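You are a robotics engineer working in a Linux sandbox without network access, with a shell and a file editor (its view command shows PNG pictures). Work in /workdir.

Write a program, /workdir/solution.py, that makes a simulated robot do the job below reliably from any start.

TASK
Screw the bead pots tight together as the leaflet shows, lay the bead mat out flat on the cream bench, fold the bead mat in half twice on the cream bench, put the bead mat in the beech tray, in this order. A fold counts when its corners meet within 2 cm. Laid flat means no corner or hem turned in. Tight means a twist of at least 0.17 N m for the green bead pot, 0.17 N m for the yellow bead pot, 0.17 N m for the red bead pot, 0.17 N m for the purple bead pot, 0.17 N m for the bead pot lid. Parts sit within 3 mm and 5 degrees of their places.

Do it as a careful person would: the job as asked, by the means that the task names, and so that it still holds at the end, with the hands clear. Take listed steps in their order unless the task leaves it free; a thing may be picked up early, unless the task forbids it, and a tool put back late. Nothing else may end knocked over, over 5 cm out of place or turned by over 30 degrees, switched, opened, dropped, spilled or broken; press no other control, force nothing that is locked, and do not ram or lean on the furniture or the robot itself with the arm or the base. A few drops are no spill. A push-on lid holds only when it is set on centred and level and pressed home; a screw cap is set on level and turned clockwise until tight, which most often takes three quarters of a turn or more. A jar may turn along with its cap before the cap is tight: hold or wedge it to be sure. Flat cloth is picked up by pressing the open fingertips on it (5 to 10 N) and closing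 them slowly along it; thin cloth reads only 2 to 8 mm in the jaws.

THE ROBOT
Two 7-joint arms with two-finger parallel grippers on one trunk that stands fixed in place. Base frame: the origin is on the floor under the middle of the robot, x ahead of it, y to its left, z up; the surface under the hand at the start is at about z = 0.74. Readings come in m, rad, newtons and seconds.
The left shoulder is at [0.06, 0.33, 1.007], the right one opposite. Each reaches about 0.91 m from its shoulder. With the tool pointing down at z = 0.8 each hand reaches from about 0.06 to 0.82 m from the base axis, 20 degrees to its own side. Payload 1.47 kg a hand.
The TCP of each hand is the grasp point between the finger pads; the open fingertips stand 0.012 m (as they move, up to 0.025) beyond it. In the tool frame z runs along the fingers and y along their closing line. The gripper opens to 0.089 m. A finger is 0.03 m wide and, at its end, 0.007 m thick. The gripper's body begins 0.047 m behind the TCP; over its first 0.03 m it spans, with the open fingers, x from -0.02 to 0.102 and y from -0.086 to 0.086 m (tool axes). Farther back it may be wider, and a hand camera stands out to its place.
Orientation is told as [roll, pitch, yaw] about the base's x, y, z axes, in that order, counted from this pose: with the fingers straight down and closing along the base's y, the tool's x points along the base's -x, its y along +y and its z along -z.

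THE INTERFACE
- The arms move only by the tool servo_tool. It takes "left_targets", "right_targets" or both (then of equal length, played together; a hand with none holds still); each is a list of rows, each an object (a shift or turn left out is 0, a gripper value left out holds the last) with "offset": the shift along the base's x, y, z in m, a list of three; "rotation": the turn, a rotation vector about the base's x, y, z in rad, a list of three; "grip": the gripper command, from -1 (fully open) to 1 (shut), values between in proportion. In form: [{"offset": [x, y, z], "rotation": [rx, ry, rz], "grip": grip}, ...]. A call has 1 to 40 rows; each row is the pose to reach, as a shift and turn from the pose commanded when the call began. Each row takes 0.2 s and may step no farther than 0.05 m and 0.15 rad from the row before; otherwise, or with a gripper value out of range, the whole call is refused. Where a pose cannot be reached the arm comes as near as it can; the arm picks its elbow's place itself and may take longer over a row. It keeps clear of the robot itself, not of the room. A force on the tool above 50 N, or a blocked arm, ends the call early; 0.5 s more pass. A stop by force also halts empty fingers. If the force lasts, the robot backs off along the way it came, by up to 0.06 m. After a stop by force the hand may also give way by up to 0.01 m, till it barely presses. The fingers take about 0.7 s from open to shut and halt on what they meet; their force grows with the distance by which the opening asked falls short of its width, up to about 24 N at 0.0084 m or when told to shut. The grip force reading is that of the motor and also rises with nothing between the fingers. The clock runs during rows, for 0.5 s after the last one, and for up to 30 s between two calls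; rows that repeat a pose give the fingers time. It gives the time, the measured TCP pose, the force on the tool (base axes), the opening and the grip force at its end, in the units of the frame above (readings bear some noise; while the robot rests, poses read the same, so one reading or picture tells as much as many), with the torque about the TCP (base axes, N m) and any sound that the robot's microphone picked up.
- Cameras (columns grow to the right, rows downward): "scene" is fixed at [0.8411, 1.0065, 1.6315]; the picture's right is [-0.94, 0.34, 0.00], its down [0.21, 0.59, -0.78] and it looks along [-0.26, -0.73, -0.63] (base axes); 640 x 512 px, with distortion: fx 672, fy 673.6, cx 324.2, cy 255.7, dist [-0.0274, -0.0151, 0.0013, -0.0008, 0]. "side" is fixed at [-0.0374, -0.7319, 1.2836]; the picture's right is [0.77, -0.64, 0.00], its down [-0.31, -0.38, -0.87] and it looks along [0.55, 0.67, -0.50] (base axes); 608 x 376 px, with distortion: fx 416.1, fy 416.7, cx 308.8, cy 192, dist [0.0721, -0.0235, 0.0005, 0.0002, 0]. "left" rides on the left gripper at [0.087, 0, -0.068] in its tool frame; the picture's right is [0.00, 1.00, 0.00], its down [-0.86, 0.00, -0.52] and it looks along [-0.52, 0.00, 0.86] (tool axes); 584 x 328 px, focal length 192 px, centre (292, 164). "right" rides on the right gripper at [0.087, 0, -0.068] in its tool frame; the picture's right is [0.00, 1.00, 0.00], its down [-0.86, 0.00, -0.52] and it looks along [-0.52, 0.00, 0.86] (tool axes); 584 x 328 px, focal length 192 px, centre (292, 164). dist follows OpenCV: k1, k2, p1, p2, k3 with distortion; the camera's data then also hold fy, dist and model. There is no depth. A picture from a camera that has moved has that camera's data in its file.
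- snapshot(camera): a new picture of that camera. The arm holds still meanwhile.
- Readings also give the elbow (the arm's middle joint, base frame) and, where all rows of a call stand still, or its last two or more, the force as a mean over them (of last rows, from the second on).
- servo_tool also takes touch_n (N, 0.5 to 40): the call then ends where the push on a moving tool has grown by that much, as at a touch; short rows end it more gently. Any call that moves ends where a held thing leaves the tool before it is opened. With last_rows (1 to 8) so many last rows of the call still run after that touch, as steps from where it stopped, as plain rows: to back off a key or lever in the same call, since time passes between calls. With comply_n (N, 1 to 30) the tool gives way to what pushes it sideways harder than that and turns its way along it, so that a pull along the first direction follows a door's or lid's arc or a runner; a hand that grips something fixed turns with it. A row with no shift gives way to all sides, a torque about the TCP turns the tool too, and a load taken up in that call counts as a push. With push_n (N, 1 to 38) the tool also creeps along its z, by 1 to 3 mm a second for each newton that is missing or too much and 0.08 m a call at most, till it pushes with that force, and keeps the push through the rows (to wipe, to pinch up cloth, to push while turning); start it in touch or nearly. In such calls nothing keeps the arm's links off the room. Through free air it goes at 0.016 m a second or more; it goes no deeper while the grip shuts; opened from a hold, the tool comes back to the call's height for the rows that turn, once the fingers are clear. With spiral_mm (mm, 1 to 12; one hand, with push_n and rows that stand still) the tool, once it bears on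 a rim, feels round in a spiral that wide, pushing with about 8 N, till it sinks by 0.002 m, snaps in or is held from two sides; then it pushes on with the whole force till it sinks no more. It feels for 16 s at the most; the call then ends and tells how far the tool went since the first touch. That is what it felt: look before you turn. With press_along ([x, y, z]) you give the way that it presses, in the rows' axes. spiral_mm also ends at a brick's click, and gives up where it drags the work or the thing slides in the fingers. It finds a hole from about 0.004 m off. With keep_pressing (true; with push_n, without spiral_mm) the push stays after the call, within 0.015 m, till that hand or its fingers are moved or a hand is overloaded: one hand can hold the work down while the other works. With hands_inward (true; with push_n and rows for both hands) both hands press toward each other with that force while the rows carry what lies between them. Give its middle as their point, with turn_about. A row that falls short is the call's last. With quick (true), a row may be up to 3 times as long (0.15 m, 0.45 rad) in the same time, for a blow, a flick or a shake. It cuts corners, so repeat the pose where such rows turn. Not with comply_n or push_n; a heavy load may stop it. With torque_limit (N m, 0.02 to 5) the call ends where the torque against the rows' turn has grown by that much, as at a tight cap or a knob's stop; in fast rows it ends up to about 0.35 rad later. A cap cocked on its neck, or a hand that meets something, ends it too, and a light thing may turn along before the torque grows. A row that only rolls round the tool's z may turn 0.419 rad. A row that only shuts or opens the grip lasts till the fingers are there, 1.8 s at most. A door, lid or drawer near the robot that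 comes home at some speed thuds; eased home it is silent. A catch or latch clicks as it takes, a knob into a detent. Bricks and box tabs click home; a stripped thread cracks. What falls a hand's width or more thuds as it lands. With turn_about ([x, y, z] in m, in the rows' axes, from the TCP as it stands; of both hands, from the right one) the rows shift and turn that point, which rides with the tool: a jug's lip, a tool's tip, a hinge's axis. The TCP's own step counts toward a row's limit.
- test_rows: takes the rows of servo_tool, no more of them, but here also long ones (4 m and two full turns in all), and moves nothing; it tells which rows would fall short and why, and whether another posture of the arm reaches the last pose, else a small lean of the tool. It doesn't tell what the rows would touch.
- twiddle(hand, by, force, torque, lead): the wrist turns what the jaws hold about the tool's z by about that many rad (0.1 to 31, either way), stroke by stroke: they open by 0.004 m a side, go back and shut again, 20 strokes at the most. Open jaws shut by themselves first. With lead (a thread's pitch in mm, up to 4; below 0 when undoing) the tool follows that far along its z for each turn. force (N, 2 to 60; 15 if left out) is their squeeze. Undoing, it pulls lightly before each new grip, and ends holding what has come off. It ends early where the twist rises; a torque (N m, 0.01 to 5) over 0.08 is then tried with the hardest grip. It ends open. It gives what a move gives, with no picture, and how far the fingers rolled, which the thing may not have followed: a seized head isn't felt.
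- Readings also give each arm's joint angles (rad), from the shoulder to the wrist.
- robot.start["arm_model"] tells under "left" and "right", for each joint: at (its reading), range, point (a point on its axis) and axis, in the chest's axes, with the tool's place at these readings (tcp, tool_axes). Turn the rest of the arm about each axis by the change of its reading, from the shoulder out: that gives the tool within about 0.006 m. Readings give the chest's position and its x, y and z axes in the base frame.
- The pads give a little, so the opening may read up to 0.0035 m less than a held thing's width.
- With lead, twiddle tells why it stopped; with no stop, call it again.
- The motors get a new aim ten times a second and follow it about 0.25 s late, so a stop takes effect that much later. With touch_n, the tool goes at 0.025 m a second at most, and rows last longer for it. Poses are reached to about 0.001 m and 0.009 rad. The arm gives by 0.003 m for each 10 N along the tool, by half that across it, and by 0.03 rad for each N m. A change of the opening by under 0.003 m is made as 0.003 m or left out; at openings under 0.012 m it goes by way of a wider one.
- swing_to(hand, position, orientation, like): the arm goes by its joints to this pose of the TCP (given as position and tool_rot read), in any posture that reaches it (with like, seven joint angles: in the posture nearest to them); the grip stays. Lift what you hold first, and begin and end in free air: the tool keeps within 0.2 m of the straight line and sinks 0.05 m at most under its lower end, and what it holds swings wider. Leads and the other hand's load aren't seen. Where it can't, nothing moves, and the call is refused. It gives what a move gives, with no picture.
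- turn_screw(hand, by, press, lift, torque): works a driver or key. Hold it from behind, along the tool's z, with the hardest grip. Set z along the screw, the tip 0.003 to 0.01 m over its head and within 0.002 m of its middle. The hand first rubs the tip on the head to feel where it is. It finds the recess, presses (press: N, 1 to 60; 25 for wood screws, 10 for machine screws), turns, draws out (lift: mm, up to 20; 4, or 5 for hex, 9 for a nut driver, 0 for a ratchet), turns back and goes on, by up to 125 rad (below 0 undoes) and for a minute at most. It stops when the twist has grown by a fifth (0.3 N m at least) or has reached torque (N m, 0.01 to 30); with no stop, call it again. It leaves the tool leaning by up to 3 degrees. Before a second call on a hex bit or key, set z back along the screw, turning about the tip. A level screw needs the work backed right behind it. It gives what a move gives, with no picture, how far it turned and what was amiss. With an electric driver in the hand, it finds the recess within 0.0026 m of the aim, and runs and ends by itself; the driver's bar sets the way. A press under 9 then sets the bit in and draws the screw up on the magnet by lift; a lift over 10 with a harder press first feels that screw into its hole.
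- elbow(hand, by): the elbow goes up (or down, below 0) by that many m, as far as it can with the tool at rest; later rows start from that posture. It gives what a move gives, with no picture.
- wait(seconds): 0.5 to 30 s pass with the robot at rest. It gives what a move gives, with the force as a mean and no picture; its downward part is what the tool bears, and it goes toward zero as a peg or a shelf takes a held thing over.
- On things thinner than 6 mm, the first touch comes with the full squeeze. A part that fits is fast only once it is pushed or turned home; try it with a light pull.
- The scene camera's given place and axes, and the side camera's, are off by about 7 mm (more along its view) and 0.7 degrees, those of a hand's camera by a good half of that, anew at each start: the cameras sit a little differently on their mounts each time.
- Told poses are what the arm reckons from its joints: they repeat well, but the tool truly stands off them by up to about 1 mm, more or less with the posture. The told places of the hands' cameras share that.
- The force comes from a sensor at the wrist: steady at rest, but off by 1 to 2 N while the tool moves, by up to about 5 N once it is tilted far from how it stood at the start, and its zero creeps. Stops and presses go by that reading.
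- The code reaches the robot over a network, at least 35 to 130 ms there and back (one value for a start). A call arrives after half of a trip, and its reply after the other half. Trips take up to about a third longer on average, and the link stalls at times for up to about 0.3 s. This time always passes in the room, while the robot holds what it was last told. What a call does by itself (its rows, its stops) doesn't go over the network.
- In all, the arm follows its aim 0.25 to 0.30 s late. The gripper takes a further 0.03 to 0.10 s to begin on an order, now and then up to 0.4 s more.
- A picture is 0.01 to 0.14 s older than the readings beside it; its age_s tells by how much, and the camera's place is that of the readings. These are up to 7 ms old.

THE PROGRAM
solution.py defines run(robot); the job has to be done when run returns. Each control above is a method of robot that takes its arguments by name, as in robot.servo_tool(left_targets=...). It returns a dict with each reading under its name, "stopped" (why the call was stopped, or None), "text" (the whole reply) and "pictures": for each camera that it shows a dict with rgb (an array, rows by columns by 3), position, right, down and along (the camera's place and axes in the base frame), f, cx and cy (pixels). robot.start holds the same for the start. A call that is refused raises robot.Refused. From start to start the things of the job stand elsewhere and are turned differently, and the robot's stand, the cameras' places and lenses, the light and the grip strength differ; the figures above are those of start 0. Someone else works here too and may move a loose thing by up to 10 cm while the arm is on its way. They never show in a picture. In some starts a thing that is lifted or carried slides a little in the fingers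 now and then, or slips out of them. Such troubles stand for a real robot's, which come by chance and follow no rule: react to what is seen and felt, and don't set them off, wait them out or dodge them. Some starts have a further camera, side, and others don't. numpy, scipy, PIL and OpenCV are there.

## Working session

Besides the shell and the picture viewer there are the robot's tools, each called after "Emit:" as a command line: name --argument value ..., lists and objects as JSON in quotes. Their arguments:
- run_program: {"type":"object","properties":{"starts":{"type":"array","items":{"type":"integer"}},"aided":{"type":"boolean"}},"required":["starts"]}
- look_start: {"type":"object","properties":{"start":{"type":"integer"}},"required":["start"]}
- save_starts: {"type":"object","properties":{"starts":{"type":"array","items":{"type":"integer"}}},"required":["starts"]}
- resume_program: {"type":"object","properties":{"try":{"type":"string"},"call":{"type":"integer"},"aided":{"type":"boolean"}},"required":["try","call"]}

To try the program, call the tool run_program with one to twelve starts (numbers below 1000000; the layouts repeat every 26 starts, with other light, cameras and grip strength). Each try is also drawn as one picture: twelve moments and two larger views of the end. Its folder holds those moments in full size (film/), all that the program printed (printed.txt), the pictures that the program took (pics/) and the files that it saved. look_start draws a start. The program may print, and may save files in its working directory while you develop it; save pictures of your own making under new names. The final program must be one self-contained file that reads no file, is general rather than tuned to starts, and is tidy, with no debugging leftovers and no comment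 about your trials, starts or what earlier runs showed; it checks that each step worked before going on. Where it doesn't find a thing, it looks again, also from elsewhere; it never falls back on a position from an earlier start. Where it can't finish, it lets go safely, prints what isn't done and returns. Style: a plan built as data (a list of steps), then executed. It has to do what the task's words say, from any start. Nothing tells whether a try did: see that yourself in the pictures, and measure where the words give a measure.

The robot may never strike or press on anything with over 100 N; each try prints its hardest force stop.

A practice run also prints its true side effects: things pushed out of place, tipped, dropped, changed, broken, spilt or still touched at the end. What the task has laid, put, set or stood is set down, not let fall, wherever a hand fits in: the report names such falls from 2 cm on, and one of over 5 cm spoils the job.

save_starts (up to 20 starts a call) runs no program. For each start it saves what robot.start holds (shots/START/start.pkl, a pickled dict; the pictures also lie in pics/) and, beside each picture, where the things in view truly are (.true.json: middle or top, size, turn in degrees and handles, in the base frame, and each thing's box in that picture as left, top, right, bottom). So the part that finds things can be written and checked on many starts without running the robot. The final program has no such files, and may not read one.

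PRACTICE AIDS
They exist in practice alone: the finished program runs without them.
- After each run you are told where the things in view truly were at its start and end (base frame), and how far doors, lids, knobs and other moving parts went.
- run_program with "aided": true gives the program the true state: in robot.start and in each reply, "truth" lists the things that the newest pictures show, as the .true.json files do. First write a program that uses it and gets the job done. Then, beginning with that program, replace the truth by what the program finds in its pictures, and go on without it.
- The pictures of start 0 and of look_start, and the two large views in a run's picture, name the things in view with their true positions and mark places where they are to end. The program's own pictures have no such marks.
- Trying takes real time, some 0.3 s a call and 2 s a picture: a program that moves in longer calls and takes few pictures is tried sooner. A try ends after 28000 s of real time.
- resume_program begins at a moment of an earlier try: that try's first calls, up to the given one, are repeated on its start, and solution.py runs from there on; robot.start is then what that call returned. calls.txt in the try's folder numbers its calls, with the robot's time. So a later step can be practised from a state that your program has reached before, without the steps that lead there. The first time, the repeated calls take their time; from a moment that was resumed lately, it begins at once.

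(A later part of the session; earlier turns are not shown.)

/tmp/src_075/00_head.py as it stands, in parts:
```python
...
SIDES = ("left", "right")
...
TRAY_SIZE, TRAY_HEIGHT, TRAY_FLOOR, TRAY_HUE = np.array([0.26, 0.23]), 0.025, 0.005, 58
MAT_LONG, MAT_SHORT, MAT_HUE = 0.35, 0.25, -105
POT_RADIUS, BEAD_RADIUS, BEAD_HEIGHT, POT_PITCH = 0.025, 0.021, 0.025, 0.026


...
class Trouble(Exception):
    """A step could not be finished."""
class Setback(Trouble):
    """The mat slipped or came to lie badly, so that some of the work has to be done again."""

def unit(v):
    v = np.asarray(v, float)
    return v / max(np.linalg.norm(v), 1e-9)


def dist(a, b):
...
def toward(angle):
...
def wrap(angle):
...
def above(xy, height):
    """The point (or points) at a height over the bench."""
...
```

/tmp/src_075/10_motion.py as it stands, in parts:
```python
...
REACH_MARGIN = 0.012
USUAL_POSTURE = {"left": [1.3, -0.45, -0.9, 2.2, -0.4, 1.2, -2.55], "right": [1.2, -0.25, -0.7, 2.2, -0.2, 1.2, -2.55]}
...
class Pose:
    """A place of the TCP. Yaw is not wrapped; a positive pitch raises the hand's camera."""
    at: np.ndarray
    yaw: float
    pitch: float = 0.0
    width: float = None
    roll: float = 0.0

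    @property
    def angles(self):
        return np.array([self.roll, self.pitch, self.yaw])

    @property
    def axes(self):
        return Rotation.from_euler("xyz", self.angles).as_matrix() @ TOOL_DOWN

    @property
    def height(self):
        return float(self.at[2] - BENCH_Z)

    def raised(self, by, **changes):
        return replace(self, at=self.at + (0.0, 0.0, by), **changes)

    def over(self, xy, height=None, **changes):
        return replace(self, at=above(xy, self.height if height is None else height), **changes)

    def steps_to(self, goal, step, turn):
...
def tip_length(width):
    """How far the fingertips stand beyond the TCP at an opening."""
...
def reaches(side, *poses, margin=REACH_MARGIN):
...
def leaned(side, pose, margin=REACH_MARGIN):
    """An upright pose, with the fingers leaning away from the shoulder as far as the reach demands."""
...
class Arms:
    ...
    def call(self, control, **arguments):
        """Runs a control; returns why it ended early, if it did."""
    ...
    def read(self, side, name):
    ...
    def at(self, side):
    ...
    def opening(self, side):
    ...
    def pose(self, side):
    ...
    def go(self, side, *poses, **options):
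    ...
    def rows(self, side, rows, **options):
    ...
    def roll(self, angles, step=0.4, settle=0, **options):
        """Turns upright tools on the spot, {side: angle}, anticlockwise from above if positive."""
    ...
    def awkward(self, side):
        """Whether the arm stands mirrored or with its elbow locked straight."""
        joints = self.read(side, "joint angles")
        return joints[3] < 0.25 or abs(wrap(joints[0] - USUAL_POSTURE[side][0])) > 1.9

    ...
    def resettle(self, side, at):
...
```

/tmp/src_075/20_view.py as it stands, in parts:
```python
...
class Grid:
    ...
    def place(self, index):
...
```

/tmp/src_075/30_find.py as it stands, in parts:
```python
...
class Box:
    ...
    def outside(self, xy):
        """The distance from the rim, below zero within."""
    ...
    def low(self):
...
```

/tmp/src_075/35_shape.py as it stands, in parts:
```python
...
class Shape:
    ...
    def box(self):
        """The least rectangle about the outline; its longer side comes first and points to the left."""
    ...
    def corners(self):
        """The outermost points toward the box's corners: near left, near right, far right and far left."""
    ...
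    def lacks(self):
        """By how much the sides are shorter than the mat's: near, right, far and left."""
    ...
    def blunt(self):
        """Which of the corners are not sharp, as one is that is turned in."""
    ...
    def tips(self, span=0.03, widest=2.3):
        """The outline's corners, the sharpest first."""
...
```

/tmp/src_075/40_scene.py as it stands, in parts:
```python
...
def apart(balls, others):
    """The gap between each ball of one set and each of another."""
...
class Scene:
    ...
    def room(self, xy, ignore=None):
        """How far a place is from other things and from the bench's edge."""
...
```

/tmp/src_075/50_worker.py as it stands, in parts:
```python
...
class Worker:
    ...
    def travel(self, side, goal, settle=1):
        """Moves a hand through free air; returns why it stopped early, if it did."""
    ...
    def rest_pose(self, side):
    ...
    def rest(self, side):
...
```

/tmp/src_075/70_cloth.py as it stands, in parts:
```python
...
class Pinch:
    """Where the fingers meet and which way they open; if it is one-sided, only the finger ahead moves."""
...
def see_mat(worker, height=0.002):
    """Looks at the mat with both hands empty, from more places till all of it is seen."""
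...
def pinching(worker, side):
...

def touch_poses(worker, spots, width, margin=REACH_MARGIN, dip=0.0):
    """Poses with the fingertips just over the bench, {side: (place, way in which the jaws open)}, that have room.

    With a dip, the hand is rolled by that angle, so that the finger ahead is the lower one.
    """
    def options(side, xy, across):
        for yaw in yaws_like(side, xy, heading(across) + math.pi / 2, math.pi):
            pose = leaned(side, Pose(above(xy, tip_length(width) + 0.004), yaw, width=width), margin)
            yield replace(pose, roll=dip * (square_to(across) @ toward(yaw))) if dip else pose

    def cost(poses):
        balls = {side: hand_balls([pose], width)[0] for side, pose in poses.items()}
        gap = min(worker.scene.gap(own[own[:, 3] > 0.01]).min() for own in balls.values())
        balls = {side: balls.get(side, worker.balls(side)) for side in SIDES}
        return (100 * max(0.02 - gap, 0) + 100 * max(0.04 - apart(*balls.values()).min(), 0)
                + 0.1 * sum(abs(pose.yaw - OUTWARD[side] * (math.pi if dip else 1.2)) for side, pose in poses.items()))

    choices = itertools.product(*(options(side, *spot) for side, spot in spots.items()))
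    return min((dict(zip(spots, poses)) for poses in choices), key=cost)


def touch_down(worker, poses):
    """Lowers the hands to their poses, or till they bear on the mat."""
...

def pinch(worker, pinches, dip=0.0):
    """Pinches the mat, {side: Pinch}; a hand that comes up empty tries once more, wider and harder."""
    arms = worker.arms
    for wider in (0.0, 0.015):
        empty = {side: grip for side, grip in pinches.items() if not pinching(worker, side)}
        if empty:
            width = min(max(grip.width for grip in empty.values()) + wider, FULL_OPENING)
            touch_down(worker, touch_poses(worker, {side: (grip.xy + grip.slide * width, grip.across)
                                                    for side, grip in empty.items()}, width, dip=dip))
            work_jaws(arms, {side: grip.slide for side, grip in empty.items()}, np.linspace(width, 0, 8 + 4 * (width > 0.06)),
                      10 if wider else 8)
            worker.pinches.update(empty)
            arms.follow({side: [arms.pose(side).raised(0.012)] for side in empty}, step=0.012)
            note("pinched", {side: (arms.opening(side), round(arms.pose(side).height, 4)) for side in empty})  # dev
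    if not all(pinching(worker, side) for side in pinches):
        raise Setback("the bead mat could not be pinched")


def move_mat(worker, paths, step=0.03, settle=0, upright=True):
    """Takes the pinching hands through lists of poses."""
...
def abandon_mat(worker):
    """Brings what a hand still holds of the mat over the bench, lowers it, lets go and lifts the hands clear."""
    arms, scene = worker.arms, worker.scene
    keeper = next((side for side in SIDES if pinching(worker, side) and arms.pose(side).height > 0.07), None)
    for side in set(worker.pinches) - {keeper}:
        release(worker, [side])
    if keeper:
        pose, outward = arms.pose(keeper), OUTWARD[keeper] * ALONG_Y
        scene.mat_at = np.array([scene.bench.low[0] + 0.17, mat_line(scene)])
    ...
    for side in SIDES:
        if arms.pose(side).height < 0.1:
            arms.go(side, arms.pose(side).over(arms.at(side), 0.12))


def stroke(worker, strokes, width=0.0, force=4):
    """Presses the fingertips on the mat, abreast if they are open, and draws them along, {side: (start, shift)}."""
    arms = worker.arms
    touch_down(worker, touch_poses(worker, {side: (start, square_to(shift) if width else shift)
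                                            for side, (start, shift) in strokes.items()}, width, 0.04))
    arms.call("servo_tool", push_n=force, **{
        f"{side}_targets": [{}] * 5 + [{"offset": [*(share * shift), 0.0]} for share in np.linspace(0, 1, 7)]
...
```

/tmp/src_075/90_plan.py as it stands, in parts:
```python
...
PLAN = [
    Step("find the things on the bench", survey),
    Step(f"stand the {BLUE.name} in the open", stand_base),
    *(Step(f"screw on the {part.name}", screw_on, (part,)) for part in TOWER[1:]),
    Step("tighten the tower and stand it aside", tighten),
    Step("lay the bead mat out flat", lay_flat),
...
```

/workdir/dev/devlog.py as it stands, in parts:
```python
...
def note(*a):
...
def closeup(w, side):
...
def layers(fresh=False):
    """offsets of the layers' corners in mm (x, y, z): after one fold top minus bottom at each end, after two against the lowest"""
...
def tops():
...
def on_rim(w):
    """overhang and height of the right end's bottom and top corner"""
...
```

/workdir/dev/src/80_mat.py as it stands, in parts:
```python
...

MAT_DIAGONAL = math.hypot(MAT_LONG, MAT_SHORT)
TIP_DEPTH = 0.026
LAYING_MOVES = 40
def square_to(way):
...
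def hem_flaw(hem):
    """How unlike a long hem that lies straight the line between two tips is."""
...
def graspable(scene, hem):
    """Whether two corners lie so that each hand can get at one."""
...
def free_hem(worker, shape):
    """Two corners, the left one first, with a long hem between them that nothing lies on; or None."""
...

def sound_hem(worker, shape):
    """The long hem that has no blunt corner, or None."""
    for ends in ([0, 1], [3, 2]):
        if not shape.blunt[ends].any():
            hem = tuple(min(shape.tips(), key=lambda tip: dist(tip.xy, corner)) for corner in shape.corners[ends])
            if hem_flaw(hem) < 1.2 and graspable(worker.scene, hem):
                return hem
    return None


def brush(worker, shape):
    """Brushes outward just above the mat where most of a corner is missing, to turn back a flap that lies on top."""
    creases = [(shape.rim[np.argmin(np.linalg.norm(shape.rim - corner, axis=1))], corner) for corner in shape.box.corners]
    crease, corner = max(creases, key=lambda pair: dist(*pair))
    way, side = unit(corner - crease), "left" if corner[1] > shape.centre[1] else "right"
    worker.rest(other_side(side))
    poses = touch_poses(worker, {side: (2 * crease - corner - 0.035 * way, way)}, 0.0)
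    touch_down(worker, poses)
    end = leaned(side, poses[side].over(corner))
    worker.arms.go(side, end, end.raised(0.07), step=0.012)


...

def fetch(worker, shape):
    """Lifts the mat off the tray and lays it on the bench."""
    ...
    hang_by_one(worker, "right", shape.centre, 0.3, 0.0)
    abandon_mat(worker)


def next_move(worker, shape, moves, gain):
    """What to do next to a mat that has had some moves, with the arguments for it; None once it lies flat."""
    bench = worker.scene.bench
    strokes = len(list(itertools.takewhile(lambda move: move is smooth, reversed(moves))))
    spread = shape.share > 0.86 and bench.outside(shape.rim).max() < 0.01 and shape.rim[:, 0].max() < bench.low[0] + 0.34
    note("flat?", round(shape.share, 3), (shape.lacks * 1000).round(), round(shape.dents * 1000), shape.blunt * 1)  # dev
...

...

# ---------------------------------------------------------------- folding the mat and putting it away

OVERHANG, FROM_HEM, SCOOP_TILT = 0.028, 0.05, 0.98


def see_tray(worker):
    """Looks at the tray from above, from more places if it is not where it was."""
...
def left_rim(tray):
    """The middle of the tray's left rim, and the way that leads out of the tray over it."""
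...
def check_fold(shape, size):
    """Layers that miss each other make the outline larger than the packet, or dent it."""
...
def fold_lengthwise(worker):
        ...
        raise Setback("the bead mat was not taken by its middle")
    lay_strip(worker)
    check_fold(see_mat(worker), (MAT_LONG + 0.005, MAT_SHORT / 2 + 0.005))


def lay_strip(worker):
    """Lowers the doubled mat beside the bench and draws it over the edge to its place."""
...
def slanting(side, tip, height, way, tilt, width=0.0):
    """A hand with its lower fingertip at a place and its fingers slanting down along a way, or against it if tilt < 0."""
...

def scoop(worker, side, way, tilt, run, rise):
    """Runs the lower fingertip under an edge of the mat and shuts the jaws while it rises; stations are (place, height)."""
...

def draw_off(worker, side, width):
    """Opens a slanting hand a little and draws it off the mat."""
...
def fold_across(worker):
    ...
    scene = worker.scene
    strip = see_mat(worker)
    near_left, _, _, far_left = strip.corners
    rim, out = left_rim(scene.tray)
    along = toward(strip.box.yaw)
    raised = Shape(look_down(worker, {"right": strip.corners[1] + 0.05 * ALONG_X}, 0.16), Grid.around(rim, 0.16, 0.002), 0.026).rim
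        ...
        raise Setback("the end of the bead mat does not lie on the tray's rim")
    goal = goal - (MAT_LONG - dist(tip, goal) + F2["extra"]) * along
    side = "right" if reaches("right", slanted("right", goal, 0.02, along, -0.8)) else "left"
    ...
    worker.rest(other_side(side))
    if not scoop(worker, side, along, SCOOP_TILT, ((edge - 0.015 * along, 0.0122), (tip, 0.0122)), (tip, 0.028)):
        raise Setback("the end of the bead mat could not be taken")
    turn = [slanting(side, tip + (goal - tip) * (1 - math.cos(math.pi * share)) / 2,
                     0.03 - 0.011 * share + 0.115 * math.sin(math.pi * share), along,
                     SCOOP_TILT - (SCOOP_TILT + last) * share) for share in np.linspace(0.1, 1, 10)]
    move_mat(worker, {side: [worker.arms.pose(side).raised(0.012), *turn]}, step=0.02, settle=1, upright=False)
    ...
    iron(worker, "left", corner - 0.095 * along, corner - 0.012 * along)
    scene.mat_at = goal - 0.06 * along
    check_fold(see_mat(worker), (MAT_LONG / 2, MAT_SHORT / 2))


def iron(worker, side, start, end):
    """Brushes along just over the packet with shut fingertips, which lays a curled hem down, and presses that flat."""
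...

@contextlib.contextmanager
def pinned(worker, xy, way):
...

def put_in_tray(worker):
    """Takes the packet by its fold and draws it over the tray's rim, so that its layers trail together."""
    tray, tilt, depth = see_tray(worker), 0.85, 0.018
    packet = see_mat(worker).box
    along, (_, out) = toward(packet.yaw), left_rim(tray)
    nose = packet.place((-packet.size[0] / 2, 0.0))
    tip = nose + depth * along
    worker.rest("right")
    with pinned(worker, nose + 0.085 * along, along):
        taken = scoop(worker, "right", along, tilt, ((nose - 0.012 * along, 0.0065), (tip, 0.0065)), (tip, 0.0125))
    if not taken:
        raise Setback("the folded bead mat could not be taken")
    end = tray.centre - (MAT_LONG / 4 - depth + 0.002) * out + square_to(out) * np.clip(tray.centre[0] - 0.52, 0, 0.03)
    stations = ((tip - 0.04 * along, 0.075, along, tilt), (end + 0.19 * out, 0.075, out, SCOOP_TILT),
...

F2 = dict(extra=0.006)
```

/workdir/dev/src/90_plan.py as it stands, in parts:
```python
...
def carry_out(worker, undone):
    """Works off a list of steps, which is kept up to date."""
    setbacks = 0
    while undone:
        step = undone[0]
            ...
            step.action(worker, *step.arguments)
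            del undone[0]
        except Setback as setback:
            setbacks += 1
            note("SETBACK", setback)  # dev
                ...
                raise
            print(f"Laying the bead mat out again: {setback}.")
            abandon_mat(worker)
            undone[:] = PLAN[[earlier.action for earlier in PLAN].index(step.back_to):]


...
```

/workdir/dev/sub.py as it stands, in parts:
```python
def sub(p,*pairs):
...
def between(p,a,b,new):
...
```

```bash
cd /workdir/dev; rm -f /workdir/view/s.png; python3 mo.py 073 0.8 1:473,528 16:285,274; cat src/20_view.py | sed -n 60,141p; cat src/50_worker.py | sed -n 1,120p
```

```text
        self.camera = camera
        self.origin = np.array(picture["position"], float)
        self.frame = np.array([picture[axis] for axis in ("right", "down", "along")], float)
        self.rgb = np.asarray(picture["rgb"], np.float32)
        red, green, blue = np.moveaxis(np.log(self.rgb + 8), -1, 0)
        self.light = (red + green + blue) / 3
        self.chroma = (red - green) / math.sqrt(2) + 1j * (red + green - 2 * blue) / math.sqrt(6)
        self.take_out_bench()
        self.clear = self.not_fingers()

    def take_out_bench(self):
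        if self.camera.bench_chroma is None:
            patch = above(Grid.around(self.origin[:2] + (0.17, 0.0), (0.13, 0.35), 0.005).points, 0.0)
            bright = self.sample(self.light, patch, np.nan)
            bright = bright > np.nanpercentile(bright, 45)
            self.camera.bench_chroma = complex(*(np.median(self.sample(part, patch)[bright])
                                                 for part in (self.chroma.real, self.chroma.imag)))
        self.chroma -= self.camera.bench_chroma
        bench = (np.abs(self.chroma) < 0.06) & (self.light > np.percentile(self.light, 30))
        self.light -= np.median(self.light[bench]) if bench.sum() > 500 else np.percentile(self.light, 90)

    def not_fingers(self):
        chroma = self.smooth_chroma(1.5)
        dark = (self.light < -1.15) & ((chroma * toward_hue(MAT_HUE)).real < 0.33) & (np.abs(chroma) < 0.45)
        labels = ndimage.label(cv2.morphologyEx(dark.astype(np.uint8), cv2.MORPH_OPEN, np.ones((5, 5), np.uint8)))[0]
        fingers = np.isin(labels, labels[-45:]) & (labels > 0)
        return 1.0 - cv2.dilate(fingers.astype(np.uint8), np.ones((5, 5), np.uint8)).astype(np.float32)

    def smooth_chroma(self, blur):
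        real, imaginary = (cv2.GaussianBlur(part, (0, 0), blur) for part in (self.chroma.real, self.chroma.imag))
        return real + 1j * imaginary

    def hide(self, corners):
        """Leaves out what a solid with these corners covers."""
        points = np.concatenate([np.linspace(a, b, 12) for a in corners for b in corners])
        points = points[(points - self.origin) @ self.frame[2] > 0.02]
        if len(points) > 2:
            cv2.fillConvexPoly(self.clear, cv2.convexHull(self.pixels(points).round().astype(np.int32)), 0.0)

    def pixels(self, points):
        return self.camera.pixels((points - self.origin) @ self.frame.T, self.camera.mount)

    @staticmethod
    def at_pixels(image, pixels, outside=0.0):
        table = pixels.reshape(-1, pixels.shape[-2], 2).astype(np.float32)
        values = cv2.remap(np.ascontiguousarray(image, np.float32), np.clip(table, -9, 9999), None,
                           cv2.INTER_LINEAR, borderValue=outside)
        return values.reshape(pixels.shape[:-1])

    def sample(self, image, points, outside=0.0):
        return self.at_pixels(image, self.pixels(points), outside)

    def tint(self, hue, strength):
        """Each pixel's share, 0 to 1, of a colour."""
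        turned = self.chroma * toward_hue(hue)
        return np.clip((turned.real - 1.5 * np.maximum(np.abs(turned.imag) - 0.03, 0)) / strength, 0, 1)

    def dots(self):
        """Light specks such as beads show; edges and creases do not count."""
        green = cv2.GaussianBlur(self.rgb[..., 1], (0, 0), 0.6)
        slant = np.eye(7, dtype=np.uint8)
        lines = np.ones((1, 7), np.uint8), np.ones((7, 1), np.uint8), slant, slant[::-1].copy()
        smooth = np.max([cv2.morphologyEx(green, cv2.MORPH_OPEN, line) for line in lines], axis=0)
        return (green - smooth) / np.percentile(green, 85)

    def whiteness(self):
        """How much bluer and how much lighter than the bench the pale pixels are, and which they are."""
        pale = (np.abs(self.chroma) < 0.33) * self.clear
        bluer = (self.chroma * toward_hue(LID.hue)).real
        return bluer / LID.strength, (self.light + 0.8 * bluer) / 0.4, pale

    def bare_bench(self):
        chroma = self.smooth_chroma(1.0)
        lines = np.abs(cv2.GaussianBlur(self.light, (0, 0), 0.8) - cv2.GaussianBlur(self.light, (0, 0), 2.0))
        return ((np.abs(chroma) < 0.14) & ((chroma * toward_hue(LID.hue)).real < 0.075)
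                & (cv2.GaussianBlur(lines, (0, 0), 1.5) < 0.03)).astype(np.float32)


def toward_hue(hue):
    return np.complex64(np.exp(-1j * math.radians(hue)))


# ---------------------------------------------------------------- the worker

def other_side(side):
    return SIDES[1 - SIDES.index(side)]


class Worker:
    """The robot together with what it has learnt of the scene."""

    def __init__(self, robot):
        self.arms = Arms(robot)
        self.cameras = {side: Camera(robot.start["pictures"][side]) for side in SIDES}
        self.sightings, self.landmarks = [], {}
        self.scene = None
        self.hang = dict.fromkeys(SIDES, 0.0)
        self.pinches = {}
        self.trailing = np.zeros(2)

    def look(self, side):
        view = View(self.arms.robot.snapshot(camera=side)["pictures"][side], self.cameras[side])
        if self.scene:
            view.hide(leaflet_corners(self.scene.leaflet))
        return view

    def balls(self, side):
        return hand_balls([self.arms.pose(side)], self.arms.opening(side), self.hang[side])[0]

    def travel(self, side, goal, settle=1):
        """Moves a hand through free air; returns why it stopped early, if it did."""
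        arms = self.arms
        width = max(arms.opening(side), goal.width or 0.0)
        way = route(self.scene, side, arms.pose(side), goal, width, self.hang[side], self.balls(other_side(side)))
        if way is None:
            raise Setback(f"the {side} hand finds no free way")
        note("travel", side, [(p.at.round(3).tolist(), round(p.yaw, 1)) for p in way])  # dev
        way = [replace(pose, width=goal.width) for pose in way]
        stopped = arms.go(side, *way, step=0.04 - 0.05 * math.sqrt(self.hang[side]), settle=settle)
        if stopped == "out of reach" and arms.awkward(side) and not self.hang[side]:
            arms.resettle(side, self.rest_pose(side).at)
        note("   travel end", arms.read(side, "elbow"), arms.read(side, "joint angles"))  # dev
        if not self.hang[side]:
            arms.raise_elbow(side)
        return stopped

    def rest_pose(self, side):
        outward = OUTWARD[side]
        aside = np.clip(outward * self.scene.bench.centre[1] + 0.55, 0.15, 0.6)
        return Pose(above((0.3, outward * aside), 0.23), outward * 0.9, width=FULL_OPENING)

    def rest(self, side):
        if dist(self.arms.at(side), self.rest_pose(side).at) > 0.03:
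            self.travel(side, self.rest_pose(side), settle=0)

    def outline(self, view, part, guess):
        return Outline(view, self.scene.stack_of(part), guess)

    def outline_place(self, view, part, guess, reach=0.012):
        """The exact place of a part, or of the tower, that stands near a guess, or None."""
        xy, contrast = self.outline(view, part, guess).fit(reach)
        DEV["n"] > 13 and note("   fit", part.name, contrast)  # dev
        return xy if contrast > 0.17 and np.abs(xy - guess).max() < reach else None

    def add_sighting(self, view, part, xy):
        landmark = self.landmarks.setdefault(part, len(self.sightings))
        self.sightings.append(Sighting(view, landmark, xy, *self.outline(view, part, xy).stretches(xy)))

    def calibrate(self):
        if self.sightings:
            places = calibrate(list(self.cameras.values()), self.sightings)
            self.scene.places.update({part: places[landmark] for part, landmark in self.landmarks.items()})

    def moved(self, part, xy=None):
        """Notes a part's new place, or that it has none."""
        self.landmarks.pop(part, None)
        self.scene.places.pop(part, None)
        if xy is not None:
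            self.scene.places[part] = np.array(xy[:2])

    def recognise(self, views, part, grid):
        free = (self.scene.leaflet.outside(grid.points) > 0.01) & (self.scene.bench.outside(grid.points) < -0.012)
        return spot(views, self.scene.stack_of(part), grid, free)

    def keep_track(self, view, part):
        """Notes it if a view shows that a part was moved; returns how surely it shows the part."""
        last = self.scene.places[part]
        xy, sure = self.recognise([view], part, Grid.around(last, 0.16, 0.003))
        if dist(xy, last) > 0.03 and sure > 0.6:
            note("moved", part.name, last, xy, sure)  # dev
            self.moved(part, xy)
        return (xy, sure) if dist(xy, self.scene.places[part]) < 0.03 else (last, 0.0)

    def locate(self, side, part, close=False):
        """Looks at a part from where the hand is and keeps track of its neighbours; returns its place or None."""
        view = self.look(side)
        for neighbour, xy in list(self.scene.places.items()):
            if neighbour is not part and dist(xy, self.arms.at(side)[:2]) < 0.2:
                self.keep_track(view, neighbour)
        for neighbour, xy in self.scene.places.items():
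            if dist(xy, view.origin[:2]) < dist(self.scene.places[part], view.origin[:2]):
                view.hide(can_corners(xy, self.scene.height(neighbour)))
        if self.hang[side]:
            view.hide(can_corners(self.arms.at(side)[:2], 0.02) + (0, 0, self.arms.pose(side).height - self.hang[side]))
        xy = self.outline_place(view, part, self.scene.places[part], 0.009) if close else None
        if xy is None and not self.hang[side]:
            rough, sure = self.keep_track(view, part)
            xy = self.outline_place(view, part, rough, 0.014) if sure > 0.42 else None
        if xy is None:
            return None
        if dist(xy, self.scene.places[part]) > 0.005:
            self.moved(part, xy)
        self.add_sighting(view, part, xy)
        self.calibrate()
        self.scene.places[part] = self.outline(view, part, xy).fit(0.004)[0]
        return self.scene.places[part]

    def lookouts(self):
        """Poses from which the hands, between them, see the whole bench."""
        near, middle = self.scene.bench.low[0], self.scene.bench.centre[1]
        for forward, aside in ((0.2, 0.3), (0.2, 0.0), (0.2, -0.3), (0.36, 0.42), (0.36, -0.42), (0.08, 0.12)):
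            xy = np.array([near + forward, middle + aside])
```

View /workdir/view/s.png

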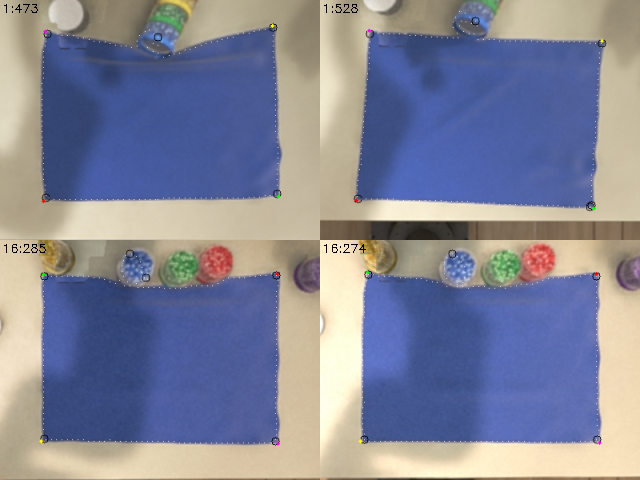

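```bash
cd /workdir; grep -B7 "setback" runs/077_start18/log.txt | grep -v "travel end" | cut -c1-210 | tail -32; grep -h -B4 "setback a hand cannot" runs/07[37]_start*/log.txt | grep -v "travel end" | cut -c1-200 | tail -24
```

```text
[82 178s] mat area 0.344 True open 0.32 top 35 d01,23,03,12,02,13 [173, 112, 205, 63, 233, 81] [[442,609,6],[405,440,5],[416,378,1],[324,442,1]]
[82 178s] travel right [([0.419, 0.405, 0.837], -1.7)]
[87 195s] pinched {'right': (0.0, 0.0312)}
[87 195s] travel right [([0.419, 0.405, 0.835], -1.7)]
[92 205s] pinched {'right': (0.0, 0.03)}
[92 205s] setback the bead mat could not be pinched
--
[282 595s] pinched {'right': (0.0019, 0.0294)}
[292 608s] span 0.2886 [-0.3, 0.1, 0.6, 1.3] 7 open 0.28 top 272 d01,23,03,12,02,13 [343, 289, 169, 223, 395, 336] [[303,608,102],[337,271,46],[354,253,268],[367,541,243]]
[293 613s]   ! servo_tool None ['right hand out of reach, approached as far as the arm can: row 9 (row 9: the arm would meet the other arm; short by 0.01 m and 0.0 rad)']
[294 614s]   ! servo_tool None ['right hand out of reach, approached as far as the arm can: row 2 (row 2: the arm would meet the other arm; short by 0.017 m and 0.0 rad)']
[295 615s]   ! servo_tool None ['right hand out of reach, approached as far as the arm can: row 1 (row 1: the arm would meet the other arm; short by 0.016 m and 0.0 rad)']
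[296 616s]   ! servo_tool None ['right hand out of reach, approached as far as the arm can: row 1 (row 1: the arm would meet the other arm; short by 0.016 m and 0.0 rad)']
[296 616s] setback a hand could not follow its way with the bead mat
--
[320 677s] mat area 0.548 True open 0.5 top 36 d01,23,03,12,02,13 [210, 227, 163, 153, 65, 361] [[370,470,2],[456,278,4],[371,405,1],[384,632,1]]
[320 677s] travel right [([0.451, 0.308, 0.837], -1.4)]
[325 693s] pinched {'right': (0.0, 0.0308)}
[325 693s] travel right [([0.451, 0.308, 0.835], -1.4)]
[330 703s] pinched {'right': (0.0, 0.0325)}
[330 703s] setback the bead mat could not be pinched
--
[351 746s] mat area 0.518 True open 0.47 top 35 d01,23,03,12,02,13 [205, 244, 143, 102, 104, 342] [[371,508,1],[431,312,6],[392,406,1],[380,650,11]]
[351 746s] travel right [([0.428, 0.341, 0.837], -1.5)]
[356 757s] pinched {'right': (0.0, 0.0335)}
[356 757s] travel right [([0.428, 0.341, 0.835], -1.5)]
[361 766s] pinched {'right': (0.0, 0.0332)}
[361 766s] setback the bead mat could not be pinched
--
[371 576s]    elbow left [0.348  0.3011 1.078 ] [ 3.061 -1.328 -1.555  1.782 -1.335  1.532 -1.073]
[372 577s]   ! elbow None ['left hand out of reach, approached as far as the arm can: row 1']
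[372 577s]    elbow left [0.3468 0.2999 1.0789] [ 3.061 -1.326 -1.557  1.78  -1.333  1.532 -1.075]
[373 578s]   ! servo_tool None ['left hand out of reach, approached as far as the arm can: row 1 (row 1: joint 1 at its end (1 is at the shoulder); short by 0.023 m and 0.0 rad)']
[373 578s] setback a hand cannot get at the bead mat
--
[553 953s] travel left [([0.471, 0.111, 0.838], 0.0)]
[555 956s]   ! servo_tool None ['right hand out of reach, approached as far as the arm can: row 1 (row 1: joint 3, 7 at its end (1 is at the shoulder); short by 0.012 m and 0.035 rad)']
[555 956s] setback a hand cannot get at the bead mat
--
[563 965s] travel left [([0.471, 0.111, 0.838], 0.1)]
[565 968s]   ! servo_tool None ['right hand out of reach, approached as far as the arm can: row 1 (row 1: joint 3, 7 at its end (1 is at the shoulder); short by 0.012 m and 0.035 rad)']
[565 968s] setback a hand cannot get at the bead mat
--
[506 900s] pinched {'left': (0.0025, 0.0345), 'right': (0.0, 0.0626)}
[506 900s] travel right [([0.593, -0.114, 0.836], -2.4)]
[508 902s] setback a hand cannot get at the bead mat
--
[222 405s]    elbow left [0.348  0.3011 1.075 ] [ 3.06  -1.328 -1.611  1.312 -1.299  1.496 -0.684]
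[223 406s]   ! elbow None ['left hand out of reach, approached as far as the arm can: row 1']
[223 406s]    elbow left [0.3479 0.3011 1.076 ] [ 3.06  -1.326 -1.613  1.312 -1.297  1.496 -0.686]
[224 407s]   ! servo_tool None ['left hand out of reach, approached as far as the arm can: row 1 (row 1: joint 1 at its end (1 is at the shoulder); short by 0.02 m and 0.052 rad)']
[224 407s] setback a hand cannot get at the bead mat
```

```bash
cd /workdir; for d in runs/077_start* runs/076_start4 runs/074_start4; do grep -E "\] (folded\?|turned|off|ironed|scooped|laid \[|end over)" $d/log.txt | sed -E 's/^\[[0-9]+ ([0-9]+)s\]/\1/; s/\[\[[0-9]{3},.*\]\]//; s/rim b.*//' | cut -c1-100 | sed "s#^#${d:5:3}_${d##*start} #" ; done | grep -E "Q|end over" | cut -c1-110
```

```text
077_11 327 end overhang 0.0256 held 0.0224 
077_11 350 turned 0.8 Q[[-2,5,2],[8,-1,9],[9,-8,33]]
077_11 354 off Q[[-1,5,2],[2,0,3],[3,3,13]] top 31
077_11 372 ironed Q[[-2,4,2],[1,-1,3],[3,3,11]]
077_11 378 folded? [2.7 6.7] 0.26 5 Q[[-2,4,2],[1,-1,3],[3,3,11]] GAP 12
077_11 427 scooped right 0.0064 [-0.7  1.4 -0.2] Q[[-2,5,2],[-1,-6,3],[0,-7,10]] 
077_11 438 laid [-0.8 -0.5 -0.5] Q[[0,3,5],[-1,-29,4],[-4,-35,9]]
077_11 449 folded? [21.2  5.4] 0.28 7 Q[[0,3,5],[-1,-29,4],[-4,-35,9]] GAP 38
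077_13 417 end overhang 0.025 held 0.0166 
077_13 730 end overhang 0.0254 held 0.0223 
077_19 327 end overhang 0.0208 held 0.0202 
077_19 352 turned 0.7 Q[[-2,-2,5],[6,-2,12],[3,-11,21]]
077_19 356 off Q[[-2,-1,2],[1,1,11],[6,0,12]] top 29
077_19 373 ironed Q[[-2,-1,2],[1,1,10],[5,1,11]]
077_19 380 folded? [5.5 6.2] 0.261 5 Q[[-2,-1,2],[1,1,10],[5,1,11]] GAP 12
077_19 427 scooped right 0.0035 [0.4 1.5 3.1] Q[[-2,-1,3],[0,-1,11],[4,-3,12]] 
077_19 439 laid [0.  0.4 0.1] Q[[0,-1,4],[0,-26,7],[-3,-32,8]]
077_19 450 folded? [21.7  4.7] 0.285 5 Q[[-1,-2,4],[0,-26,7],[-2,-33,8]] GAP 34
077_2 513 end overhang 0.0236 held 0.0174 
077_2 535 turned 0.3 Q[[-2,5,1],[-2,-13,20],[0,-10,31]]
077_2 539 off Q[[-2,4,1],[-2,-4,14],[-2,0,17]] top 31
077_2 558 ironed Q[[-2,5,1],[-2,-2,12],[-2,1,14]]
077_2 564 folded? [2.7 4.7] 0.258 5 Q[[-2,5,1],[-2,-2,12],[-2,1,14]] GAP 14
077_2 611 scooped right 0.0051 [0.1 2.2 2.4] Q[[-2,5,1],[-2,-3,13],[-2,-1,15]] 
077_2 623 laid [ 0.  -0.3  0.2] Q[[-1,0,13],[-1,-30,11],[-4,-32,12]]
077_2 634 folded? [19.6  3. ] 0.278 5 Q[[-1,0,13],[-1,-30,11],[-4,-32,12]] GAP 34
077_23 668 end overhang 0.0201 held 0.0177 
077_23 693 turned 0.75 Q[[-1,-6,5],[14,7,24],[12,-18,33]]
077_23 697 off Q[[-1,-6,5],[4,17,1],[8,8,21]] top 22
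077_23 717 ironed Q[[-1,-5,5],[4,17,2],[8,11,18]]
077_23 723 folded? [5.1 7.5] 0.263 7 Q[[-1,-5,5],[4,17,2],[8,11,18]] GAP 23
077_23 768 scooped right 0.0129 [ 0.1  1.7 -1.1] Q[[-2,-5,5],[3,17,2],[7,9,19]] 
077_23 780 laid [ 0.5 -0.8 -0.8] Q[[2,-2,9],[9,13,4],[14,-9,21]]
077_3 703 end overhang 0.0279 held 0.0193 
077_8 330 end overhang 0.0195 held 0.018 
077_8 353 turned 0.8 Q[[-3,6,5],[6,7,10],[14,3,29]]
077_8 357 off Q[[-4,6,1],[0,9,6],[11,12,8]] top 20
077_8 374 ironed Q[[-4,5,1],[0,9,5],[12,12,8]]
077_8 382 folded? [2.  7.9] 0.263 6 Q[[-4,5,1],[0,9,5],[12,12,8]] GAP 19
077_8 430 scooped right 0.0085 [1.9 1.4 1.6] Q[[-4,5,1],[0,8,5],[11,12,8]] 
077_8 442 laid [2.  0.6 1.5] Q[[-3,3,2],[2,3,7],[4,-3,8]]
077_8 452 folded? [6.9 4.4] 0.263 5 Q[[-3,3,2],[2,3,7],[4,-3,8]] GAP 11
077_8 695 end overhang 0.0223 held 0.023 
077_8 720 turned 0.8 Q[[-1,0,3],[20,8,7],[18,1,39]]
077_8 724 off Q[[-1,-1,1],[-1,18,0],[9,23,10]] top 19
077_8 743 ironed Q[[-2,-1,1],[-1,19,0],[9,23,10]]
077_8 749 folded? [6.  8.4] 0.262 4 Q[[-2,-1,1],[-1,19,0],[9,23,10]] GAP 28
076_4 468 end overhang 0.0216 held 0.0313 
074_4 488 turned 0.8 0.0032 Q[[30,12,0],[7,-3,16],[6,-45,26]]
074_4 501 off Q[[32,12,2],[2,1,1],[-2,-1,20]]
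074_4 521 ironed Q[[32,12,1],[-5,0,0],[-5,1,9]]
074_4 528 folded? [ 1.5 23.7] 0.276 11 Q[[32,12,1],[-5,0,0],[-5,1,9]] GAP 39
074_4 565 laid [-0.3  0.1  0.5] Q[[19,8,0],[-12,-5,-1],[-16,-14,3]]
074_4 571 folded? [ 1.7 24.5] 0.263 14 Q[[19,8,0],[-12,-5,-1],[-16,-14,3]] GAP 41
```

```bash
cd /workdir/dev; cp -r src /tmp/src_077; cat > /tmp/e.py <<'E'
from sub import *
sub('00_head.py',('''def unit(v):''','''class Miss(Setback):
    """A hand came up empty; the same step may be tried again."""


def unit(v):'''))
sub('35_shape.py',('''    @property
    def dents(self):''','''    @property
    def diagonal_lacks(self):
        """The same for the diagonal that starts at each corner."""
        return MAT_DIAGONAL - np.linalg.norm(self.corners - np.roll(self.corners, 2, 0), axis=1)

    @property
    def shortfall(self):
        return np.maximum(self.lacks, 0).sum()

    @property
    def dents(self):'''))
sub('00_head.py',('''MAT_LONG, MAT_SHORT, MAT_HUE = 0.35, 0.25, -105
''','''MAT_LONG, MAT_SHORT, MAT_HUE = 0.35, 0.25, -105
MAT_DIAGONAL = math.hypot(MAT_LONG, MAT_SHORT)
'''))
sub('80_mat.py',('''MAT_DIAGONAL = math.hypot(MAT_LONG, MAT_SHORT)
''',''))
between('80_mat.py','def sound_hem(','def fetch(','''def sound_hem(worker, shape):
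    """The long hem that lies opposite the worst corner, if the hands can take it; or None."""
    worst = np.argmax(shape.lacks + np.roll(shape.lacks, 1) + shape.diagonal_lacks + 0.02 * shape.blunt)
    ends = shape.corners[[0, 1] if worst > 1 else [3, 2]]
    hem = tuple(min(shape.tips(math.pi), key=lambda tip: dist(tip.xy, corner)) for corner in ends)
    return hem if hem_flaw(hem) < 1.8 and graspable(worker.scene, hem) else None


def smooth(worker, shape):
    """Strokes the two corners of the side or diagonal that lacks most apart."""
    lack, first, apart_by = max([(lack, first, 1) for first, lack in enumerate(shape.lacks)]
                                + [(lack - 0.015, first, 2) for first, lack in enumerate(shape.diagonal_lacks)])
    ends = sorted(shape.corners[[first, (first + apart_by) % 4]], key=heading, reverse=True)
    strokes, length = {}, np.clip(lack / 2 + 0.015, 0.03, 0.05)
    for side, corner, other in zip(SIDES, ends, ends[::-1]):
        outward = unit(corner - shape.centre)
        strokes[side] = corner - 0.024 * outward, length * unit(unit(corner - other) + 0.25 * outward)
    stroke(worker, strokes)


''')
between('80_mat.py','def next_move(','# ---------------------------------------------------------------- folding','''def since(moves, *marks):
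    """The moves that were made after the last one of some kinds."""
    return list(itertools.takewhile(lambda move: move not in marks, reversed(moves)))


def next_move(worker, shape, before, moves):
    """What to do next to a mat that has had some moves, with the arguments for it; None once it lies flat."""
    bench, lack = worker.scene.bench, shape.lacks.max()
    note("flat?", round(shape.share, 3), (shape.lacks * 1000).round(), round(shape.dents * 1000), shape.blunt * 1)  # dev
    if worker.scene.tray.outside(shape.centre) < 0.03:
        return fetch, ()
    strokes = len(since(moves, fetch, hang_diagonal, lay_by_hem, scrape))
    placed = bench.outside(shape.rim).max() < 0.01 and shape.rim[:, 0].max() < bench.low[0] + 0.34
    tucked = shape.blunt.any() and (lack > 0.0155 or shape.dents > 0.014)
    if placed and not tucked:
        if shape.share > 0.955 and lack < 0.013 + 0.001 * strokes and shape.dents < 0.011 + 0.001 * strokes:
            return None
        spread = shape.share > (0.72 if strokes or moves[-2:] == [lay_by_hem] * 2 else 0.86)
        helps = not strokes or shape.shortfall < before.shortfall - 0.008 or (strokes < 2 and lack < 0.02)
        if spread and helps and strokes < 5:
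            return smooth, ()
    if placed and shape.share > 0.9 and scrape not in moves[-2:] and (hem := sound_hem(worker, shape)):
        return scrape, (hem,)
    strip = shape.share > 0.47 and shape.box.size[0] * shape.box.size[1] < 0.6 * MAT_LONG * MAT_SHORT
    hopeful = (strip or shape.share > 0.65 or moves[-1:] in ([hang_diagonal], [scrape])
               or (moves and shape.share > before.share + 0.06))
    if hopeful and since(moves, hang_diagonal, scrape).count(lay_by_hem) < 4 and (hem := free_hem(worker, shape)):
        return lay_by_hem, (hem,)
    return hang_diagonal, ()


def lay_flat(worker):
    """Hangs the mat by a diagonal, then by its long hems, and smooths it, till all of it lies open."""
    moves, shape = [], None
    for _ in range(LAYING_MOVES):
        before, shape = shape, see_mat(worker)
        choice = next_move(worker, shape, before, moves)
        if choice is None:
            return
        move, arguments = choice
        moves.append(move)
        note("ACT", move.__name__.split("_")[-1])  # dev
        try:
            move(worker, shape, *arguments)
        except Setback:
            note("setback", sys.exc_info()[1])  # dev
            abandon_mat(worker)
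    raise Trouble("the bead mat would not lie flat")


''')
sub('80_mat.py',('shape.tips(math.pi), key=lambda tip: dist(tip.xy, corner)','shape.tips(widest=math.pi), key=lambda tip: dist(tip.xy, corner)'))
between('80_mat.py','def scoop(','def draw_off(','''def feel_floor(arms, side, pose):
    """Lowers a hand from just over a pose till it touches and lifts it free; returns its height over the pose."""
    free = arms.read(side, "ft_force")[2]
    arms.go(side, pose.raised(-0.005), step=0.0015, touch_n=3)
    pressed = max(arms.read(side, "ft_force")[2] - free, 0)
    note("floor", arms.pose(side).height - pose.height, pressed)  # dev
    arms.rows(side, [{"offset": [0, 0, 0.0015 + 0.0003 * pressed]}] * 2)
    return arms.pose(side).height - pose.height


def scoop(worker, side, way, tilt, floor, stations):
    """Runs the lower fingertip under an edge and shuts the jaws; stations are (its place, its rise, the opening)."""
    arms = worker.arms

    def poses(tilt):
        return [slanting(side, (x, y), floor + FINGER_THICKNESS * math.sin(tilt) + rise, way, tilt, width)
                for x, y, rise, width in stations]

    while tilt > 0.75 and not reaches(side, poses(tilt)[0], margin=0.055):
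        tilt -= 0.05
    start, *onward = poses(tilt)
    worker.travel(side, start.raised(0.08), settle=0)
    if arms.go(side, start.raised(0.025), step=0.02) or arms.go(side, start.raised(0.005), step=0.005, settle=1):
        raise Miss("a hand cannot get at the edge of the bead mat")
    higher = feel_floor(arms, side, start)
    closeup(worker, side)  # dev
    arms.go(side, *(pose.raised(higher) for pose in onward), step=0.008, settle=3)
    worker.pinches[side] = Pinch(np.array(stations[-1][:2]), way)
    note("scooped", side, round(higher, 4), arms.opening(side), arms.read(side, "ft_force"), layers(True), on_rim(worker))  # dev
    if not pinching(worker, side):
        draw_off(worker, side, 0.03)
        raise Miss("the edge of the bead mat could not be taken")
    return tilt


''')
sub('80_mat.py',('''    if not scoop(worker, side, along, SCOOP_TILT, ((edge - 0.015 * along, 0.0122), (tip, 0.0122)), (tip, 0.028)):
        raise Setback("the end of the bead mat could not be taken")
''','''    tilt = scoop(worker, side, along, SCOOP_TILT, TRAY_FLOOR, [
        (*(edge - 0.015 * along), 0.0, 0.05), (*tip, 0.0, 0.05), *np.linspace((*tip, 0.0, 0.05), (*tip, 0.016, 0.0), 5)])
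'''),('SCOOP_TILT - (SCOOP_TILT + last) * share','tilt - (tilt + last) * share'),
('''    strip = see_mat(worker)
    near_left, _, _, far_left = strip.corners
''','''    strip = see_mat(worker)
    check_fold(strip, (MAT_LONG + 0.005, MAT_SHORT / 2 + 0.005))
    near_left, _, _, far_left = strip.corners
'''),('''    lay_strip(worker)
    check_fold(see_mat(worker), (MAT_LONG + 0.005, MAT_SHORT / 2 + 0.005))
''','''    lay_strip(worker)
'''),('''    scene.mat_at = goal - 0.06 * along
    check_fold(see_mat(worker), (MAT_LONG / 2, MAT_SHORT / 2))
''','''    scene.mat_at = goal - 0.06 * along
    packet = see_mat(worker)
    note("overshoot", ((packet.corners[[0, 3]] - (near_left, far_left)) @ along * 1000).round(), tops())  # dev
    check_fold(packet, (MAT_LONG / 2, MAT_SHORT / 2))
'''),('OVERHANG, FROM_HEM, SCOOP_TILT = 0.028, 0.05, 0.98','OVERHANG, FROM_HEM, SCOOP_TILT = 0.028, 0.05, 0.98\nFINGER_THICKNESS = 0.007'),
('F2["extra"]','0.009'),('''

F2 = dict(extra=0.006)''',''))
between('80_mat.py','@contextlib.contextmanager','    end = tray.centre - (MAT_LONG','''def put_in_tray(worker):
    """Takes the packet by its fold, evens it out and draws it over the tray's rim, so that its layers trail together."""
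    tray, depth = see_tray(worker), 0.013
    packet = see_mat(worker).box
    along, (_, out) = toward(packet.yaw), left_rim(tray)
    tip = packet.place((depth - packet.size[0] / 2, 0.0))
    worker.rest("left")
    tilt = scoop(worker, "right", along, 0.9, 0.0, [(*(tip - width * math.cos(0.9) * along), rise, width) for width, rise in zip(
        np.linspace(0.042, 0.0, 8), (0, 0, 0, 0, 0, 0, 0.001, 0.003))])
    move_mat(worker, {"right": [slanting("right", tip - 0.02 * along, 0.016, along, tilt)]}, step=0.007, settle=4, upright=False)
    note("evened", layers(True), tops())  # dev
''')
sub('70_cloth.py',('''        if arms.pose(side).height < 0.1:
            arms.go(side, arms.pose(side).over(arms.at(side), 0.12))
''','''        if arms.pose(side).height < 0.1:
            arms.go(side, arms.pose(side).over(arms.at(side), 0.12))
        if arms.awkward(side):
            arms.go(side, arms.pose(side).over(arms.at(side), 0.25))
            arms.resettle(side, worker.rest_pose(side).at)
'''),('def touch_poses(worker, spots, width, margin=REACH_MARGIN, dip=0.0):','def touch_poses(worker, spots, width, margin=REACH_MARGIN):'),
('''that have room.

    With a dip, the hand is rolled by that angle, so that the finger ahead is the lower one.
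    """''','''that have room."""'''),
('''            pose = leaned(side, Pose(above(xy, tip_length(width) + 0.004), yaw, width=width), margin)
            yield replace(pose, roll=dip * (square_to(across) @ toward(yaw))) if dip else pose
''','''            yield leaned(side, Pose(above(xy, tip_length(width) + 0.004), yaw, width=width), margin)
'''),('OUTWARD[side] * (math.pi if dip else 1.2)','OUTWARD[side] * 1.2'),('def pinch(worker, pinches, dip=0.0):','def pinch(worker, pinches):'),(', width, dip=dip))',', width))'),
('''def stroke(worker, strokes, width=0.0, force=4):
    """Presses the fingertips on the mat, abreast if they are open, and draws them along, {side: (start, shift)}."""
    arms = worker.arms
    touch_down(worker, touch_poses(worker, {side: (start, square_to(shift) if width else shift)
                                            for side, (start, shift) in strokes.items()}, width, 0.04))
    arms.call("servo_tool", push_n=force, **{''','''def stroke(worker, strokes):
    """Presses the shut fingertips on the mat and draws them along, {side: (start, shift)}."""
    arms = worker.arms
    touch_down(worker, touch_poses(worker, strokes, 0.0, 0.04))
    arms.call("servo_tool", push_n=4, **{'''))
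sub('10_motion.py',('''abs(wrap(joints[0] - USUAL_POSTURE[side][0])) > 1.9''','''np.abs(joints - USUAL_POSTURE[side])[[0, 2]].max() > 1.7'''))
sub('90_plan.py',('''            print(f"Laying the bead mat out again: {setback}.")
            abandon_mat(worker)
            undone[:] = PLAN[[earlier.action for earlier in PLAN].index(step.back_to):]
''','''            abandon_mat(worker)
            if isinstance(setback, Miss) and not missed:
                print(f"Trying again: {setback}.")
                missed = True
            else:
                print(f"Laying the bead mat out again: {setback}.")
                undone[:] = PLAN[[earlier.action for earlier in PLAN].index(step.back_to):]
'''),('''    setbacks = 0
''','''    setbacks, missed = 0, False
'''),('''            del undone[0]
''','''            del undone[0]
            missed = False
'''))
E
PYTHONPATH=. python3 /tmp/e.py; python3 build.py; python3 ck.py; python3 ck.py x; sed -n '/^def put_in_tray/,$p' src/80_mat.py; grep -h "travel end" /workdir/runs/07[37]_start*/log.txt | python3 -c "
import sys,re,numpy as np
J=np.array([[float(v) for v in re.findall(r'\[([^\[\]]*)\]',l)[-1].split()] for l in sys.stdin if len(re.findall(r'\[([^\[\]]*)\]',l)[-1].split())==7])
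print(len(J)); print(np.percentile(J[:,[0,2]],[0,.2,1,5,50,95,99,99.8,100],axis=0).round(2).T)"
```

```text
undefined set()
undefined set()
unused ['bare_worker', 'keep_views'] []
def put_in_tray(worker):
    """Takes the packet by its fold, evens it out and draws it over the tray's rim, so that its layers trail together."""
    tray, depth = see_tray(worker), 0.013
    packet = see_mat(worker).box
    along, (_, out) = toward(packet.yaw), left_rim(tray)
    tip = packet.place((depth - packet.size[0] / 2, 0.0))
    worker.rest("left")
    tilt = scoop(worker, "right", along, 0.9, 0.0, [(*(tip - width * math.cos(0.9) * along), rise, width) for width, rise in zip(
        np.linspace(0.042, 0.0, 8), (0, 0, 0, 0, 0, 0, 0.001, 0.003))])
    move_mat(worker, {"right": [slanting("right", tip - 0.02 * along, 0.016, along, tilt)]}, step=0.007, settle=4, upright=False)
    note("evened", layers(True), tops())  # dev
    end = tray.centre - (MAT_LONG / 4 - depth + 0.002) * out + square_to(out) * np.clip(tray.centre[0] - 0.52, 0, 0.03)
    stations = ((tip - 0.04 * along, 0.075, along, tilt), (end + 0.19 * out, 0.075, out, SCOOP_TILT),
                (end + 0.09 * out, 0.075, out, SCOOP_TILT), (end + 0.02 * out, 0.045, out, 0.9), (end, 0.024, out, 0.8))
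    DEV["turn"] = heading(out) - packet.yaw  # dev
    move_mat(worker, {"right": [slanted("right", *station) for station in stations]},
             step=0.018, settle=1, upright=False)
    note("laid", worker.arms.read("right", "ft_force"), layers(True))  # dev
    draw_off(worker, "right", 0.02)
    worker.scene.mat_at = tray.centre
    shape = see_mat(worker, TRAY_FLOOR + 0.004)
    note("in tray", tray.outside(shape.rim).max())  # dev
    check_fold(shape, (MAT_LONG / 2, MAT_SHORT / 2))
    if tray.outside(shape.rim).max() > 0:
        raise Setback("the bead mat hangs over the tray's rim")

2330
[[-2.95 -2.9  -2.69 -2.32  0.16  1.3   2.78  3.02  3.06]
 [-3.06 -2.73 -2.27 -1.05  0.16  2.41  2.73  3.05  3.06]]
```

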